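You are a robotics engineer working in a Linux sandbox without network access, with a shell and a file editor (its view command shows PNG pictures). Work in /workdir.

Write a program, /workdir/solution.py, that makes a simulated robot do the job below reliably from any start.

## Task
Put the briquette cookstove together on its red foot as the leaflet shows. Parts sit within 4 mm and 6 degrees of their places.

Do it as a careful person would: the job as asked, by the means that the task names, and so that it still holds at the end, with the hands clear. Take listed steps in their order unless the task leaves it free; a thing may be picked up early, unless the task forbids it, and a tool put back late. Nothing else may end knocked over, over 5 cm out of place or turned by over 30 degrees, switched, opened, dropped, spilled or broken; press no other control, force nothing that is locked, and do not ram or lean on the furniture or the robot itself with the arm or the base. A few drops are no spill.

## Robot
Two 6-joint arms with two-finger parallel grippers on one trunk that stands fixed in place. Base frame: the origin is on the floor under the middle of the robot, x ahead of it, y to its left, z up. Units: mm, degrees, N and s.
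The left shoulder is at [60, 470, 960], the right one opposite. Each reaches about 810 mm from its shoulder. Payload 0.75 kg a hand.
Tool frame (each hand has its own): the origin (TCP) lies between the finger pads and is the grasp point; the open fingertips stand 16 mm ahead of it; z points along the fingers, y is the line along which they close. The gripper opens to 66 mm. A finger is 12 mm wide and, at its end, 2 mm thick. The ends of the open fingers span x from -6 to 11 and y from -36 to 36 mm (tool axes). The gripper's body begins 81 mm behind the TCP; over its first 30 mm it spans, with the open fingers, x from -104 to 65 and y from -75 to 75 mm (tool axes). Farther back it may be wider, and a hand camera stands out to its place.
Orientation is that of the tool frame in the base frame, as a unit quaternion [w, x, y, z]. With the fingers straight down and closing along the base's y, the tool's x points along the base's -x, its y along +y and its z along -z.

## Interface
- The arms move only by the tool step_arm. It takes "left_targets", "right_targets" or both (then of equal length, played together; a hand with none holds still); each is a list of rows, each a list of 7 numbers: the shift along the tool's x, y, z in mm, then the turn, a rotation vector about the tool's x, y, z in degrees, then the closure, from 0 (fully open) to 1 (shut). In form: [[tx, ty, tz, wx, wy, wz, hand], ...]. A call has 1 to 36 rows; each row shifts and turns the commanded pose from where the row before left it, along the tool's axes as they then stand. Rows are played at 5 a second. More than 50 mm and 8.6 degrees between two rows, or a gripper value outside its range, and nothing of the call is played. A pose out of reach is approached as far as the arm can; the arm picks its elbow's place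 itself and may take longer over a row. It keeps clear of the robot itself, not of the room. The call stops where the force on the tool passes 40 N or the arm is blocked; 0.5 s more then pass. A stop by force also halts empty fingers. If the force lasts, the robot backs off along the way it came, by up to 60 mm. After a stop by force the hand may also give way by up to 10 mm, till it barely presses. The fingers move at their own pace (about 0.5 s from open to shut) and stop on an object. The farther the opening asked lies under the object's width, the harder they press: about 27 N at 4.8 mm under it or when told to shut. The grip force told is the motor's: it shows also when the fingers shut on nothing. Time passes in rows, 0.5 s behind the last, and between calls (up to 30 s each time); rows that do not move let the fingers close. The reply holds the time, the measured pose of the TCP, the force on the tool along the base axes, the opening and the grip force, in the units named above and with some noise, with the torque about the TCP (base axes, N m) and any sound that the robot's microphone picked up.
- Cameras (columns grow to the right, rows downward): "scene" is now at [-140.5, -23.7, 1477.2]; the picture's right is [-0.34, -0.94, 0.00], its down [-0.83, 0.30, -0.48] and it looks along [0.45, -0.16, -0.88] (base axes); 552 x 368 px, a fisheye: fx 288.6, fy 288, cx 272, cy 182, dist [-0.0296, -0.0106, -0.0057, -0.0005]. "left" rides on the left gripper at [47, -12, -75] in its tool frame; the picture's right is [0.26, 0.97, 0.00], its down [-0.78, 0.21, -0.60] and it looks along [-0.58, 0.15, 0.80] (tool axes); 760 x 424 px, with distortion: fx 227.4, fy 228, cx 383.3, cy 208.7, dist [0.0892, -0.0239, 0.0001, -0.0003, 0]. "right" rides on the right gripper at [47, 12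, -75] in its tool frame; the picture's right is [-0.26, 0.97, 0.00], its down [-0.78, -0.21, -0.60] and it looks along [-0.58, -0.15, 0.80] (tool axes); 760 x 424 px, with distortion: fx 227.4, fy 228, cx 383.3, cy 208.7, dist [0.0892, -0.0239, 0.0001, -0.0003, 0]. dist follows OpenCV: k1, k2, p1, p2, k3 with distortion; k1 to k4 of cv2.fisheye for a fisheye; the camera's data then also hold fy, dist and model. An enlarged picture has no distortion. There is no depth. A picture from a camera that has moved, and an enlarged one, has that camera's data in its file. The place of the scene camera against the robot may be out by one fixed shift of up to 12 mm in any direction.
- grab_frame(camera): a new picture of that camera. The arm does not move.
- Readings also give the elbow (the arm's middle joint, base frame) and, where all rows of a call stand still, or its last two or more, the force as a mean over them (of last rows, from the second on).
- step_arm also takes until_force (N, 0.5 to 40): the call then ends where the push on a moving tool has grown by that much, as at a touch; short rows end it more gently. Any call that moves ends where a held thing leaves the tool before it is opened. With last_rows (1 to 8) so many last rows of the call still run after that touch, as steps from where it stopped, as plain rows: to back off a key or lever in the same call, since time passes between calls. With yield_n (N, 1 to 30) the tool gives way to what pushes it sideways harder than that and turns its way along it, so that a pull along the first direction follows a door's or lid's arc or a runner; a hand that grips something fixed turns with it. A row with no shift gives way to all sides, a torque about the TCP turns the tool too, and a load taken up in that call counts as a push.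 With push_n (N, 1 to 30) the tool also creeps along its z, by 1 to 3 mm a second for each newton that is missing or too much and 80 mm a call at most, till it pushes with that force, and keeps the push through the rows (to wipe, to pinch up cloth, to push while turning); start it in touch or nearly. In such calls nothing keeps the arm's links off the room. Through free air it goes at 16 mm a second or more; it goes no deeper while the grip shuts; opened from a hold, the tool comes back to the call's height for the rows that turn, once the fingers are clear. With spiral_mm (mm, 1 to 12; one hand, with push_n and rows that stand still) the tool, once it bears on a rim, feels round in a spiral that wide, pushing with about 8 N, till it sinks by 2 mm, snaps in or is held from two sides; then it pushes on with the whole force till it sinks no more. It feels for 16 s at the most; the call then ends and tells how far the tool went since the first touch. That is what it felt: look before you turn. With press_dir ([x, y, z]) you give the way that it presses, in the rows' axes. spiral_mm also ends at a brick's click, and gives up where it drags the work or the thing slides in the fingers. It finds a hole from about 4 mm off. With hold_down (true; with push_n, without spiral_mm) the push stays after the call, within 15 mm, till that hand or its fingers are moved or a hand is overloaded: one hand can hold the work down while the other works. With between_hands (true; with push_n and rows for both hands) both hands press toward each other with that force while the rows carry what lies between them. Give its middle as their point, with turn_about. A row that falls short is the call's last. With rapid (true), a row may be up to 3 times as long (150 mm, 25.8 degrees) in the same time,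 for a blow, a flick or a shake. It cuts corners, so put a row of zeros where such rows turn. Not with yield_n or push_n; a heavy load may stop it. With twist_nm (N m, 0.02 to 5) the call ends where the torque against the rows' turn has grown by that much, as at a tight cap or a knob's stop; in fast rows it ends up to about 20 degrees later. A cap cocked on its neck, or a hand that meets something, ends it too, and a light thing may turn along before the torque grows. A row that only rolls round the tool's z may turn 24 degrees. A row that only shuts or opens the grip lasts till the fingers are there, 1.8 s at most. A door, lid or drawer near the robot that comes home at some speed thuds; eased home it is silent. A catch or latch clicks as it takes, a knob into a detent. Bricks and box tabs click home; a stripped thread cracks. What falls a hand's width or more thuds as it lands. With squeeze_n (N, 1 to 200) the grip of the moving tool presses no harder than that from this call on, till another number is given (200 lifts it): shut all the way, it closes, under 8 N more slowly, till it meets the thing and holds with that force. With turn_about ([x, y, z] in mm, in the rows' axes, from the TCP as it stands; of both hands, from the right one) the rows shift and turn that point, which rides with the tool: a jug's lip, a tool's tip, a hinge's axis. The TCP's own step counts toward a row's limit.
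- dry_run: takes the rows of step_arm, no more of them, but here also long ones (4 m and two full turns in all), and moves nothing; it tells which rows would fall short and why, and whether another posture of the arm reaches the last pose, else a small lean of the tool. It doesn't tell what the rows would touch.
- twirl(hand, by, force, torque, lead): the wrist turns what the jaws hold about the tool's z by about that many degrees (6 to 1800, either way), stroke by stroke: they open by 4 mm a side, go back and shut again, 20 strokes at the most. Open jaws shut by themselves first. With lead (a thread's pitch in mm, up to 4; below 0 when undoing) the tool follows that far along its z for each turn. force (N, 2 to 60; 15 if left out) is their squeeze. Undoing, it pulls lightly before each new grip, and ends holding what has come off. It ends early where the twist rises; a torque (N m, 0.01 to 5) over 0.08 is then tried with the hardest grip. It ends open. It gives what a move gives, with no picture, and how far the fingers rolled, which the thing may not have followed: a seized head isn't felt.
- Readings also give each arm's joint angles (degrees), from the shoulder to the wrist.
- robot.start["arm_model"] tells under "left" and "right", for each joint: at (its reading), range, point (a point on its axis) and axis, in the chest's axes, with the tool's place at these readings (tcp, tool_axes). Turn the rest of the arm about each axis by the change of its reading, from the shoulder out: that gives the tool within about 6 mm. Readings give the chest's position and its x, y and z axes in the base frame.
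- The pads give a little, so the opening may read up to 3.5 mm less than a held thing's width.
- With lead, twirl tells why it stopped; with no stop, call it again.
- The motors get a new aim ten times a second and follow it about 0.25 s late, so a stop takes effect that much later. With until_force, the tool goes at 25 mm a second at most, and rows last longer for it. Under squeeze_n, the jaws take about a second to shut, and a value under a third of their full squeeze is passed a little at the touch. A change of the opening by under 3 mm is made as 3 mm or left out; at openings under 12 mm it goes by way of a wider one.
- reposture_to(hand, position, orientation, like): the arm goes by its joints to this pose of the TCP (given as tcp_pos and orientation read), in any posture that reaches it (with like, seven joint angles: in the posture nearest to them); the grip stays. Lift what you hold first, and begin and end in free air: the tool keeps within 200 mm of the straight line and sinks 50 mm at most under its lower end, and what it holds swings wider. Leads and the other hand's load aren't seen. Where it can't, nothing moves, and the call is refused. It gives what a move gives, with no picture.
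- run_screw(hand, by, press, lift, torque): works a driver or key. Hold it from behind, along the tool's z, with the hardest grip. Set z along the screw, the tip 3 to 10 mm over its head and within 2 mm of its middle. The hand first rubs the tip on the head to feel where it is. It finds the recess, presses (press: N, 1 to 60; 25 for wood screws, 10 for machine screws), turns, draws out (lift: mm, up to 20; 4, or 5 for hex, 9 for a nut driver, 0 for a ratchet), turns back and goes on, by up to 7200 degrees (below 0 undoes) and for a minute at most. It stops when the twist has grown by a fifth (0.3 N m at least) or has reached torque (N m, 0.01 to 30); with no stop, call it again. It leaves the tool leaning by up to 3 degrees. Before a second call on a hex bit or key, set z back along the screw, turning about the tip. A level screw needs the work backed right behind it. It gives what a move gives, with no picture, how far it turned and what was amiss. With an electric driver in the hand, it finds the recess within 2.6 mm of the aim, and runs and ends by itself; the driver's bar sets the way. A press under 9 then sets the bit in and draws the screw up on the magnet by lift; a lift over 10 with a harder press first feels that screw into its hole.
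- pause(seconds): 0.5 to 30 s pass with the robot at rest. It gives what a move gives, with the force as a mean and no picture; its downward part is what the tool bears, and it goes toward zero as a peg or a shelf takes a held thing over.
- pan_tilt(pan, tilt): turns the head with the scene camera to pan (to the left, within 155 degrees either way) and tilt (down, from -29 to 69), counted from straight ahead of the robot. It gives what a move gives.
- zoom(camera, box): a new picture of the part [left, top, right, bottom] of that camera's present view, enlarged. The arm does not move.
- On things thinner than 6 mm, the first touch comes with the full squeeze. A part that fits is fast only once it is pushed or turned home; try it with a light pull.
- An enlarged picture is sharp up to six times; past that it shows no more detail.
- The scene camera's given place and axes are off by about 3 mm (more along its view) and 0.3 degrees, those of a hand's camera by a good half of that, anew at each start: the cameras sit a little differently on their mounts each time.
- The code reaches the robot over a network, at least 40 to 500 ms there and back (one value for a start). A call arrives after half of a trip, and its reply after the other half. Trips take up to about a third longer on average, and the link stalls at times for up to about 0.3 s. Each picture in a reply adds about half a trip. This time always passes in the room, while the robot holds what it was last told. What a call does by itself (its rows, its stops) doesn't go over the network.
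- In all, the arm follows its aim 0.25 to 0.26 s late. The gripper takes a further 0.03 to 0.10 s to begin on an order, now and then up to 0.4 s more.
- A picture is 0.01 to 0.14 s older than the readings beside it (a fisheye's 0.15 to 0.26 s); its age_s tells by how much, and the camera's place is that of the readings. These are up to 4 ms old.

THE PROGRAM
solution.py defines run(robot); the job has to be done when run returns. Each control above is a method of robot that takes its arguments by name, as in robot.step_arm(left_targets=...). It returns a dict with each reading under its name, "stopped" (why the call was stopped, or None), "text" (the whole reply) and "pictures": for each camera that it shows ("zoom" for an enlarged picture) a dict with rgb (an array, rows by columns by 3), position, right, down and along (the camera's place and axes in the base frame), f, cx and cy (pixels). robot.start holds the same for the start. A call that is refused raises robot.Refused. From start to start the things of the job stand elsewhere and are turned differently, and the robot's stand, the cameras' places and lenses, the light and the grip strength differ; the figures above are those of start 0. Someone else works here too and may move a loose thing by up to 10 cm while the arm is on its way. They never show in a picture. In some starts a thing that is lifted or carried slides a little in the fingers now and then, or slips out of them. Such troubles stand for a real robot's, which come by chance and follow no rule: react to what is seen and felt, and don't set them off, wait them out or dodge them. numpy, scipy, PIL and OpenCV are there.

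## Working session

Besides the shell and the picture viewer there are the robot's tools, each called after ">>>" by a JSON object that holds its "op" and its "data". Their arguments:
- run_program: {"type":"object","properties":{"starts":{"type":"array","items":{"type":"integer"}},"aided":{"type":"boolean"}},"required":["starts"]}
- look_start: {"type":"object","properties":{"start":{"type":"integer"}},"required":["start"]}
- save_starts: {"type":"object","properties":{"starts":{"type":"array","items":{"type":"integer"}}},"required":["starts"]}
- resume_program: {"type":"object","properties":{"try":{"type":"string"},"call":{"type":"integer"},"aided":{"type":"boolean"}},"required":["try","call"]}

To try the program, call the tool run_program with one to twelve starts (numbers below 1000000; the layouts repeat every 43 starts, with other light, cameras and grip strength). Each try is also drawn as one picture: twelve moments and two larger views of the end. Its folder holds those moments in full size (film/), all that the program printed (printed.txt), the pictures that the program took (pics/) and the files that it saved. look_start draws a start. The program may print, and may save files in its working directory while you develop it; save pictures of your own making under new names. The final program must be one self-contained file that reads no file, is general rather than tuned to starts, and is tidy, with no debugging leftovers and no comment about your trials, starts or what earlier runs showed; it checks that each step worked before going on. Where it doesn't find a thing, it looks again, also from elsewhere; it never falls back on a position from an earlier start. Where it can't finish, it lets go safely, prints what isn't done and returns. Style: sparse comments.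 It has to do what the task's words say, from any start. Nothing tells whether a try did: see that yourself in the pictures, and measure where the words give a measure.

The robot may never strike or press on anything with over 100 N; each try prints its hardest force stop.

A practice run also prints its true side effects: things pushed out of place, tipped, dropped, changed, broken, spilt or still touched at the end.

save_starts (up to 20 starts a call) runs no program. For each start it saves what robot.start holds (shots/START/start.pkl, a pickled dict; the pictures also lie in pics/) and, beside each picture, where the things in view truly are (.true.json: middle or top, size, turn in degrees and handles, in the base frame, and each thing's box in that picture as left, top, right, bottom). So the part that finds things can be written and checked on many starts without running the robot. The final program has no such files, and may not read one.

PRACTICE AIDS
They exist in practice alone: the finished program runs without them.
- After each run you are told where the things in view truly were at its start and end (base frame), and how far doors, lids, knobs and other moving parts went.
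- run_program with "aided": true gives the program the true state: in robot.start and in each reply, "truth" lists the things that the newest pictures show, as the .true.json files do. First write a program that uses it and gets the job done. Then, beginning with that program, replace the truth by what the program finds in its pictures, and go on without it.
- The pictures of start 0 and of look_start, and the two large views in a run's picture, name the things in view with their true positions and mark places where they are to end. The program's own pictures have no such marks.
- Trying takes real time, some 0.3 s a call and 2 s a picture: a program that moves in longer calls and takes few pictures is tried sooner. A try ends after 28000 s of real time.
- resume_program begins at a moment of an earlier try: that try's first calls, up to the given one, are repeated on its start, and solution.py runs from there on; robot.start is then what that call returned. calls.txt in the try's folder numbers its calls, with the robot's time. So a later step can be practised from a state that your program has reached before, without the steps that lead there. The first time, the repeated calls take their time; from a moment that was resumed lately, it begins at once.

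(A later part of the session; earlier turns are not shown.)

>>> {"op": "run_program", "data": {"starts": [0,1,2,3,4,5], "aided": true}}

```text
start 0: the program ran to its end; ended at 121 s after 60 calls; force stops 0; side effects: none; picture: runs/042_start0/film.png
truly, at the start (base frame, mm): stove foot middle [559.0, 2.0, 756.0], turned -93.0 degrees; ash cup middle [411.0, -43.0, 751.0], turned -24.0 degrees; pillar middle [402.0, 397.0, 778.0], turned -97.0 degrees; pillar middle [395.0, 349.0, 778.0], turned -97.0 degrees; pillar middle [389.0, 301.0, 778.0], turned -97.0 degrees; grate middle [614.0, 197.0, 749.0], turned 70.0 degrees; clay liner middle [622.0, 340.0, 776.0], turned -174.0 degrees; stove jacket middle [521.0, -171.0, 790.0], turned -87.0 degrees; top ring middle [581.0, -454.0, 755.0], turned -176.0 degrees; pot rest middle [375.0, -201.0, 770.0], turned -90.0 degrees; pot rest middle [375.0, -249.0, 770.0], turned -90.0 degrees; pot rest middle [374.0, -297.0, 770.0], turned -90.0 degrees; pillar block middle [395.0, 349.0, 753.0], turned -97.0 degrees; slotted holder middle [375.0, -249.0, 751.0], turned -90.0 degrees
truly, at the end (base frame, mm): stove foot middle [559.0, 2.0, 756.0], turned -93.0 degrees; ash cup middle [411.0, -43.0, 751.0], turned -24.0 degrees; pillar middle [402.0, 397.0, 778.0], turned -97.0 degrees; pillar middle [395.0, 349.0, 778.0], turned -97.0 degrees; pillar middle [389.0, 301.0, 778.0], turned -97.0 degrees; grate middle [614.0, 197.0, 749.0], turned 70.0 degrees; clay liner middle [444.0, 534.0, 776.0], turned 28.0 degrees; stove jacket middle [617.0, -188.0, 790.0], turned -86.0 degrees; top ring middle [581.0, -454.0, 755.0], turned -176.0 degrees; pot rest middle [375.0, -201.0,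 770.0], turned -90.0 degrees; pot rest middle [374.0, -297.0, 770.0], turned -90.0 degrees; pillar block middle [395.0, 349.0, 753.0], turned -97.0 degrees
liner stands after 0
jacket stands after 0
The stove is assembled.

start 1: the program ran to its end; ended at 194 s after 95 calls; force stops 0; side effects: none; picture: runs/042_start1/film.png
truly, at the start (base frame, mm): stove foot middle [428.0, -20.0, 756.0], turned -97.0 degrees; ash cup middle [632.0, -67.0, 751.0], turned -164.0 degrees; pillar middle [362.0, 294.0, 778.0], turned -81.0 degrees; pillar middle [370.0, 246.0, 778.0], turned -81.0 degrees; pillar middle [378.0, 199.0, 778.0], turned -81.0 degrees; grate middle [513.0, 180.0, 749.0], turned -133.0 degrees; clay liner middle [538.0, 374.0, 776.0], turned 83.0 degrees; stove jacket middle [563.0, -244.0, 790.0], turned 17.0 degrees; top ring middle [585.0, -451.0, 755.0], turned -82.0 degrees; pot rest middle [356.0, -245.0, 770.0], turned -107.0 degrees; pot rest middle [342.0, -290.0, 770.0], turned -107.0 degrees; pot rest middle [328.0, -336.0, 770.0], turned -107.0 degrees; pillar block middle [370.0, 246.0, 753.0], turned -81.0 degrees; slotted holder middle [342.0, -290.0, 751.0], turned -107.0 degrees
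truly, at the end (base frame, mm): stove foot middle [428.0, -20.0, 756.0], turned -97.0 degrees; ash cup middle [632.0, -67.0, 751.0], turned -164.0 degrees; grate middle [513.0, 180.0, 749.0], turned -133.0 degrees; clay liner middle [581.0, 492.0, 776.0], turned 80.0 degrees; stove jacket middle [433.0, -428.0, 790.0], turned -17.0 degrees; top ring middle [585.0, -451.0, 755.0], turned -82.0 degrees; pot rest middle [356.0, -245.0, 770.0], turned -107.0 degrees; pot rest middle [342.0, -290.0, 770.0], turned -107.0 degrees; pot rest middle [328.0, -336.0, 770.0], turned -107.0 degrees; slotted holder middle [342.0, -290.0, 751.0], turned -107.0 degrees; pillar block middle [370.0, 246.0, 753.0], turned -81.0 degrees
liner stands after 0
jacket stands after 0
The stove is assembled.

start 2: the program ran to its end; ended at 204 s after 126 calls; force stops 0; side effects: none; picture: runs/042_start2/film.png
truly, at the start (base frame, mm): stove foot middle [534.0, -18.0, 756.0], turned 93.0 degrees; ash cup middle [385.0, -19.0, 751.0], turned 2.0 degrees; pillar middle [372.0, 343.0, 778.0], turned -66.0 degrees; pillar middle [392.0, 299.0, 778.0], turned -66.0 degrees; pillar middle [412.0, 256.0, 778.0], turned -66.0 degrees; grate middle [559.0, 210.0, 749.0], turned -125.0 degrees; clay liner middle [411.0, 478.0, 776.0], turned -59.0 degrees; stove jacket middle [547.0, -185.0, 790.0], turned -100.0 degrees; top ring middle [658.0, -403.0, 755.0], turned 170.0 degrees; pot rest middle [382.0, -222.0, 770.0], turned -76.0 degrees; pot rest middle [393.0, -268.0, 770.0], turned -76.0 degrees; pot rest middle [405.0, -315.0, 770.0], turned -76.0 degrees; pillar block middle [392.0, 299.0, 753.0], turned -66.0 degrees; slotted holder middle [393.0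, -268.0, 751.0], turned -76.0 degrees
truly, at the end (base frame, mm): stove foot middle [534.0, -18.0, 756.0], turned 93.0 degrees; ash cup middle [385.0, -19.0, 751.0], turned 2.0 degrees; pillar middle [372.0, 343.0, 778.0], turned -66.0 degrees; pillar middle [392.0, 299.0, 778.0], turned -66.0 degrees; pillar middle [412.0, 256.0, 778.0], turned -66.0 degrees; grate middle [559.0, 210.0, 749.0], turned -125.0 degrees; clay liner middle [551.0, 498.0, 776.0], turned -79.0 degrees; stove jacket middle [486.0, -458.0, 790.0], turned 58.0 degrees; top ring middle [658.0, -403.0, 755.0], turned 170.0 degrees; pot rest middle [382.0, -222.0, 770.0], turned -76.0 degrees; pot rest middle [393.0, -268.0, 770.0], turned -76.0 degrees; pot rest middle [405.0, -315.0, 770.0], turned -76.0 degrees; pillar block middle [392.0, 299.0, 753.0], turned -66.0 degrees
liner stands after 0
jacket stands after 1
The stove is assembled.

start 3: the program ran to its end; ended at 148 s after 87 calls; force stops 0; side effects: none; picture: runs/042_start3/film.png
truly, at the start (base frame, mm): stove foot middle [545.0, 59.0, 756.0], turned -102.0 degrees; ash cup middle [289.0, 39.0, 751.0], turned 130.0 degrees; pillar middle [364.0, 476.0, 778.0], turned -86.0 degrees; pillar middle [367.0, 428.0, 778.0], turned -86.0 degrees; pillar middle [370.0, 380.0, 778.0], turned -86.0 degrees; grate middle [503.0, 291.0, 749.0], turned 74.0 degrees; clay liner middle [506.0, 435.0, 776.0], turned -57.0 degrees; stove jacket middle [472.0, -160.0, 790.0], turned 71.0 degrees; top ring middle [493.0, -437.0, 755.0], turned 171.0 degrees; pot rest middle [353.0, -127.0, 770.0], turned -88.0 degrees; pot rest middle [354.0, -175.0, 770.0], turned -88.0 degrees; pot rest middle [356.0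, -222.0, 770.0], turned -88.0 degrees; pillar block middle [367.0, 428.0, 753.0], turned -86.0 degrees; slotted holder middle [354.0, -175.0, 751.0], turned -88.0 degrees
truly, at the end (base frame, mm): stove foot middle [545.0, 59.0, 756.0], turned -102.0 degrees; ash cup middle [289.0, 39.0, 751.0], turned 130.0 degrees; pillar middle [364.0, 476.0, 778.0], turned -86.0 degrees; pillar middle [367.0, 428.0, 778.0], turned -86.0 degrees; pillar middle [370.0, 380.0, 778.0], turned -86.0 degrees; grate middle [503.0, 291.0, 749.0], turned 74.0 degrees; clay liner middle [474.0, 423.0, 776.0], turned -53.0 degrees; stove jacket middle [497.0, -273.0, 790.0], turned 109.0 degrees; top ring middle [493.0, -437.0, 755.0], turned 171.0 degrees; pot rest middle [353.0, -127.0, 770.0], turned -88.0 degrees; pot rest middle [354.0, -175.0, 770.0], turned -88.0 degrees; pot rest middle [356.0, -222.0, 770.0], turned -88.0 degrees; pillar block middle [367.0, 428.0, 753.0], turned -86.0 degrees
liner stands after 0
jacket stands after 0
The stove is assembled.

start 4: the program ran to its end; ended at 159 s after 90 calls; force stops 0; side effects: none; picture: runs/042_start4/film.png
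truly, at the start (base frame, mm): stove foot middle [464.0, -180.0, 756.0], turned 173.0 degrees; ash cup middle [627.0, -168.0, 751.0], turned -47.0 degrees; pillar middle [386.0, 282.0, 778.0], turned -66.0 degrees; pillar middle [424.0, 194.0, 778.0], turned -66.0 degrees; grate middle [612.0, 95.0, 749.0], turned -140.0 degrees; clay liner middle [437.0, -3.0, 776.0], turned 40.0 degrees; stove jacket middle [664.0, -298.0, 790.0], turned -157.0 degrees; top ring middle [540.0, -465.0, 755.0], turned -101.0 degrees; pot rest middle [403.0, -364.0, 770.0], turned -92.0 degrees; pot rest middle [401.0, -412.0, 770.0], turned -92.0 degrees; pot rest middle [399.0, -460.0, 770.0], turned -92.0 degrees; pillar block middle [405.0, 238.0, 753.0], turned -66.0 degrees; slotted holder middle [401.0, -412.0, 751.0], turned -92.0 degrees
truly, at the end (base frame, mm): stove foot middle [464.0, -180.0, 756.0], turned 173.0 degrees; ash cup middle [627.0, -168.0, 751.0], turned -47.0 degrees; pillar middle [386.0, 282.0, 778.0], turned -66.0 degrees; pillar middle [405.0, 238.0, 778.0], turned -66.0 degrees; pillar middle [424.0, 194.0, 778.0], turned -66.0 degrees; grate middle [612.0, 95.0, 749.0], turned -140.0 degrees; clay liner middle [401.0, 424.0, 776.0], turned -39.0 degrees; stove jacket middle [624.0, -688.0, 790.0], turned -93.0 degrees; top ring middle [540.0, -465.0, 755.0], turned -101.0 degrees; pot rest middle [403.0, -364.0, 770.0], turned -92.0 degrees; pot rest middle [401.0, -412.0, 770.0], turned -92.0 degrees; pot rest middle [399.0, -460.0, 770.0], turned -92.0 degrees; slotted holder middle [401.0, -412.0, 751.0], turned -92.0 degrees
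liner stands after 0
jacket stands after 0
The stove is assembled.

start 5: the program ran to its end; ended at 181 s after 94 calls; force stops 0; side effects: none; picture: runs/042_start5/film.png
truly, at the start (base frame, mm): stove foot middle [586.0, -78.0, 756.0], turned -161.0 degrees; ash cup middle [428.0, 93.0, 751.0], turned 93.0 degrees; pillar middle [473.0, 267.0, 778.0], turned -122.0 degrees; pillar middle [448.0, 226.0, 778.0], turned -122.0 degrees; pillar middle [422.0, 185.0, 778.0], turned -122.0 degrees; grate middle [620.0, 169.0, 749.0], turned 108.0 degrees; clay liner middle [621.0, 348.0, 776.0], turned -85.0 degrees; stove jacket middle [413.0, -57.0, 790.0], turned 3.0 degrees; top ring middle [653.0, -398.0, 755.0], turned 76.0 degrees; pot rest middle [466.0, -247.0, 770.0], turned -119.0 degrees; pot rest middle [443.0, -289.0, 770.0], turned -119.0 degrees; pot rest middle [419.0, -331.0, 770.0], turned -119.0 degrees; pillar block middle [448.0, 226.0, 753.0], turned -122.0 degrees; slotted holder middle [443.0, -289.0, 751.0], turned -119.0 degrees
truly, at the end (base frame, mm): stove foot middle [586.0, -78.0, 756.0], turned -161.0 degrees; ash cup middle [428.0, 93.0, 751.0], turned 93.0 degrees; pillar middle [473.0, 267.0, 778.0], turned -122.0 degrees; pillar middle [448.0, 226.0, 778.0], turned -122.0 degrees; pillar middle [422.0, 185.0, 778.0], turned -122.0 degrees; grate middle [620.0, 169.0, 749.0], turned 108.0 degrees; clay liner middle [432.0, 469.0, 776.0], turned 155.0 degrees; stove jacket middle [473.0, -533.0, 790.0], turned -62.0 degrees; top ring middle [653.0, -398.0, 755.0], turned 76.0 degrees; pot rest middle [466.0, -247.0, 770.0], turned -119.0 degrees; pot rest middle [443.0, -289.0, 770.0],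 turned -119.0 degrees; pot rest middle [419.0, -331.0, 770.0], turned -119.0 degrees; slotted holder middle [443.0, -289.0, 751.0], turned -119.0 degrees
liner stands after 0
jacket stands after 0
The stove is assembled.
```

```bash
cd /workdir && ls && ls runs | tail -30 && cat dev/tubes.py && for s in 0 1 2 3 4 5; do echo == $s; grep -E "DROP|STATE|top|TROUBLE" runs/042_start$s/log.txt | head -20; done
```

```text
bak
dev
lay.py
mk.sh
pics
runs
shots
solution.py
src
src_old
start0
039_start74
039_start75
039_start76
039_start77
039_start78
039_start79
039_start80
039_start81
039_start82
040_start1001
040_start2002
040_start3003
040_start4004
040_start42
040_start5005
040_start6006
040_start7007
040_start8008
040_start83
040_start84
040_start9009
041_start128
041_start42
041_start85
042_start0
042_start1
042_start2
042_start3
042_start4
042_start5


# ---- practice only: topples the tubes, to exercise standing them up
def _truth(job, name):
    t = job.robot.grab_frame(camera='scene').get('truth') or []
    t = t.get('things', t.get('scene', [])) if isinstance(t, dict) else t
    return [{k: x[k] for k in x if k not in ('name', 'size', 'box', 'handles')} for x in t if name in x['name']]
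def _drill(self):
    s = self.robot.start; rng = np.random.default_rng(int(abs(s['left_tcp_pos'][0] * 1000 + s['right_tcp_pos'][1] * 37)) + SALT)
    self.survey()
    for name in NAMES:
        part = self.things[name]
        try:
            if part in self.missing or lean_of(part.world()) > 20: continue
            self.pick(self.plan([part], part.world(), 30)); arm = self.carrier()
            spots = self.free_spots(part)[:40]
            for _ in range(400):
                c = spots[rng.integers(len(spots))][:3, 3] + UP * (part.shape.radius + rng.uniform(10, 50))
                R = rot_z(rng.uniform(0, 360)) @ rot_y(rng.uniform(55, 75)) @ rot_z(rng.uniform(0, 360))
                T = pose(R, c - R @ part.shape.centre) @ inv(part.T)
                if arm.strain(T) < 4 and self.route(arm, T)[0] < 2 and self.room(arm, arm.reach(T), self.obstacles(arm)) > 12: break
            self.travel(arm, T); note('DROP', name, middle_of(part), lean_of(part.world()))
            arm.fingers(34); self.robot.pause(seconds=1.5); arm.fingers(0)
        except Trouble as e: note('setup trouble', e)
        for k in range(5):
            try:
                self.recover()
                for a in self.arms:
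                    if a.held: self.put_down(a); self.survey()
                note('STATE', name, middle_of(part), lean_of(part.world()), part.world()[:3, 2], _truth(self, name))
                if lean_of(part.world()) < 10: print(name, 'stands after', k); break
                self.clear_away(part, [self.foot])
            except Exception as e:
                note('TROUBLE', e, '' if isinstance(e, Trouble) else traceback.format_exc(), _truth(self, name))
        else:
            print(name, 'not stood up')
            if part in self.missing: self.missing.remove(part)
Job.work = _drill
SALT, NAMES = 0, ('liner', 'jacket')
== 0
 31   60 DROP liner [414.  505.3 814.7] 55.9
 49   94 top liner [0. 0.] 0.0
 50   94 STATE liner [466.1 532.  776. ] 0.0 [0. 0. 1.] [{'centre': [444.0, 534.0, 776.0], 'yaw': 28.0, 'tilt': 0, 'foot_top_z': [740.0, 812.0]}]
 60  117 STATE jacket [ 635.4 -195.8  790. ] 0.0 [0. 0. 1.] [{'centre': [617.0, -188.0, 790.0], 'yaw': -86.0, 'tilt': 0, 'foot_top_z': [740.0, 840.0]}]
== 1
 30   54 DROP liner [581.  537.  820.9] 72.53
 47   80 top liner [0. 0.] 0.0
 48   80 STATE liner [582.7 507.9 776. ] 0.0 [0. 0. 1.] [{'centre': [581.0, 492.0, 776.0], 'yaw': 80.0, 'tilt': 0, 'foot_top_z': [740.0, 812.0]}]
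 64  129 DROP jacket [ 375.9 -507.4  840.1] 71.62
 95  192 STATE jacket [ 438.1 -418.7  790. ] 0.0 [-0.  0.  1.] [{'centre': [433.0, -428.0, 790.0], 'yaw': -17.0, 'tilt': 0, 'foot_top_z': [740.0, 840.0]}]
== 2
 33   42 DROP liner [596.1 479.4 828. ] 68.17
 61   72 STATE liner [551.9 510.5 776. ] 0.0 [-0. -0.  1.] [{'centre': [551.0, 498.0, 776.0], 'yaw': -79.0, 'tilt': 0, 'foot_top_z': [740.0, 812.0]}]
 76  116 DROP jacket [ 399.2 -537.8  826. ] 67.13
 93  142 top jacket [32.9  1.7] 90.0
 94  142 STATE jacket [ 405.6 -535.4  790. ] 90.0 [-0.2  1.   0. ] [{'centre': [401.0, -541.0, 790.0], 'yaw': 9.0, 'tilt': 90, 'foot_top_z': [733.0, 848.0]}]
126  204 STATE jacket [ 490.  -450.7  790. ] 0.0 [0. 0. 1.] [{'centre': [486.0, -458.0, 790.0], 'yaw': 58.0, 'tilt': 0, 'foot_top_z': [740.0, 840.0]}]
== 3
 31   45 STOPPED stopped in row 11 (left hand): the held thing left the tool; the commanded pose is now the measured one
 31   45 setup trouble the left arm was stopped in row 11 (left hand): the held thing left the tool
 45   64 top liner [0. 0.] 0.0
 46   64 STATE liner [490.5 428.7 776. ] 0.0 [-0. -0.  1.] [{'centre': [474.0, 423.0, 776.0], 'yaw': -53.0, 'tilt': 0, 'foot_top_z': [740.0, 812.0]}]
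 59   94 DROP jacket [ 359.2 -331.2  837.5] 62.38
 87  146 STATE jacket [ 510.8 -271.   790. ] 0.0 [-0.  0.  1.] [{'centre': [497.0, -273.0, 790.0], 'yaw': 109.0, 'tilt': 0, 'foot_top_z': [740.0, 840.0]}]
== 4
 35   60 DROP liner [393.5 416.8 827.5] 66.5
 52   84 top liner [0. 0.] 0.0
 53   84 STATE liner [406.5 433.1 776. ] 0.0 [0. 0. 1.] [{'centre': [401.0, 424.0, 776.0], 'yaw': -39.0, 'tilt': 0, 'foot_top_z': [740.0, 812.0]}]
 68  118 DROP jacket [ 551.4 -626.4  848.8] 55.5
 88  150 top jacket [63.5  6.5] 0.0
 89  150 STATE jacket [ 624.7 -686.5  790. ] 0.0 [-0.  0.  1.] [{'centre': [624.0, -688.0, 790.0], 'yaw': -93.0, 'tilt': 0, 'foot_top_z': [740.0, 840.0]}]
== 5
 34   59 DROP liner [443.9 417.9 826.6] 61.04
 52   90 top liner [0. 0.] 0.0
 53   90 STATE liner [434.4 466.  776. ] 0.0 [-0.  0.  1.] [{'centre': [432.0, 469.0, 776.0], 'yaw': 155.0, 'tilt': 0, 'foot_top_z': [740.0, 812.0]}]
 66  130 DROP jacket [ 470.1 -625.6  825.1] 59.47
 94  178 STATE jacket [ 473.6 -539.4  790. ] 0.0 [0. 0. 1.] [{'centre': [473.0, -533.0, 790.0], 'yaw': -62.0, 'tilt': 0, 'foot_top_z': [740.0, 840.0]}]
```

```bash
cd /workdir && wc -l src/*.py && diff -r bak/src_039 src
```

```text
   102 src/a_geom.py
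   211 src/b_shapes.py
   389 src/c_vision.py
    74 src/d_table.py
   240 src/e_arm.py
   489 src/f_bench.py
   628 src/g_job.py
  2133 total
diff -r bak/src_039/e_arm.py src/e_arm.py
183,184c183,186
<         """Goes straight up, and on till the sag under a load is made good."""
<         goal = shifted(self.hand.T, UP * height)
---
>         """Goes up, as straight as the reach allows, and on till the sag under a load is made good."""
>         inward = unit((self.shoulder - self.hand.T[:3, 3]) * (1, 1, 0))
>         goals = [shifted(self.hand.T, UP * height + pull * inward) for pull in range(0, 100, 5)]
>         goal = next((T for T in goals if self.joints_for(T) is not None), goals[0])
diff -r bak/src_039/f_bench.py src/f_bench.py
13a14
> TOPPLES = dict(liner=pose(rot_y(90), (-36, 0, 37)), jacket=pose(rot_y(90), (-50, 0, 50)))
25c26
<         return standing
---
>         return standing + [rot_z(yaw) @ rot_y(90) for yaw in range(0, 180 * (part.name in TOPPLES), 30)]
29a31,37
> def holes_seen(view, T):
>     """How clearly the view shows the two rows of 24 holes, if the jacket has that pose."""
>     angles = bearing(apply(inv(T), view.camera.world()[:3, 3])) + np.arange(-45, 45)
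>     rows = view.sample(view.project(apply(T, [[polar(50, a, z) for a in angles] for z in range(18, 40, 2)])))[..., 0]
>     return np.abs(np.diff(rows) @ np.exp(24j * np.radians(angles[1:]))).mean()
> 
> 
291a300,312
>                 if thing.name in TOPPLES and thing in self.lifted:
>                     self.choose_top(thing, best[1].views)
> 
>     def choose_top(self, tube, views):
>         """A fallen tube may be either way round. The jacket's holes tell; of a lying liner, the nearer end serves."""
>         ends, lying = (tube.T, tube.T @ pose(rot_y(180), 2 * tube.shape.centre)), lean_of(tube.T) > 45
>         if tube.name == 'jacket':
>             claims = [sum(holes_seen(view, T) for view in views) for T in ends]
>         else:
>             claims = [lying * min(norm(T[:3, 3] - arm.shoulder) for arm in self.arms) for T in ends]
>         note('top', tube.name, np.multiply(claims, 10), lean_of(tube.T))
>         if tube.parent is None and claims[1] > claims[0] * (1 if lying else 4):
>             self.set_loose(tube, ends[1], 4, 3)
321a343,345
>         def put(T, shift, turn):
>             self.set_loose(thing, T, shift, turn * (period > 0 or lean_of(T) > 45))
> 
323a348,350
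>         poses = [on_table(thing, 0, 0, yaw) for yaw in range(0, period or 1, 30)]
>         if thing.name in TOPPLES and thing in self.lifted:
>             poses += [flat(0, 0, TABLE, yaw) @ TOPPLES[thing.name] for yaw in range(0, 180, 30)]
328,329c355,356
<                 for yaw in range(0, period or 1, 30):
<                     self.set_loose(thing, on_table(thing, *spot, yaw), 22, 10 if period else 0)
---
>                 for T in poses:
>                     put(shifted(T, np.r_[spot, 0]), 22, 10)
335c362
<             self.set_loose(thing, T, 5, 3 if period else 0)
---
>             put(T, 5, 3)
diff -r bak/src_039/g_job.py src/g_job.py
26a27,28
> # The heavy parts, and how far the hand rises before it slides them: a tall one would tip if it dragged with its full weight.
> HEAVY = dict(grate=0, ring=0, jacket=14)
46a49,53
> def way_out(grip, W):
>     """Fingers leave a wall along the part's axis, and all else upwards."""
>     return W[:3, 2] if grip.radius else UP
> 
> 
76c83
<             way = [shifted(W @ S @ G, UP * z) for z in (0, 14, 28)]
---
>             way = [shifted(W @ S @ G, way_out(grip, W) * z) for z in (0, 14, 28)]
113a121
>         aside = 28 * way_out(grip, part.world()) * (1, 1, 0) * (lean_of(part.world()) > 30)
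117c125
<         self.travel(arm, shifted(part.world() @ G, UP * (over + 22)))
---
>         self.travel(arm, shifted(part.world() @ G, aside + UP * (over + 22)))
128c136
<         arm.descend(shifted(part.world() @ G, UP * over), 2.5, stride=16)
---
>         arm.descend(shifted(part.world() @ G, aside if aside.any() else UP * over), 2.5, stride=16)
129a138,139
>         if aside.any():
>             arm.straight(part.world() @ G, 6)
137c147
<         """The shoulder does not lift cast iron at the end of its reach, so that is first slid nearer, where there is room."""
---
>         """The shoulder does not lift a heavy part at the end of its reach, so that is first slid nearer, where there is room."""
139a150,151
>             if HEAVY[arm.held.name]:
>                 arm.straight(shifted(arm.hand.T, UP * HEAVY[arm.held.name]), 6)
159c171
<         if origin and part.shape.material == BLACK:
---
>         if origin and part.name in HEAVY:
521c533,534
<             arm.lift(KINDS[arm.held.name].carry)
---
>             with suppress(Trouble):
>                 arm.lift(KINDS[arm.held.name].carry)
```

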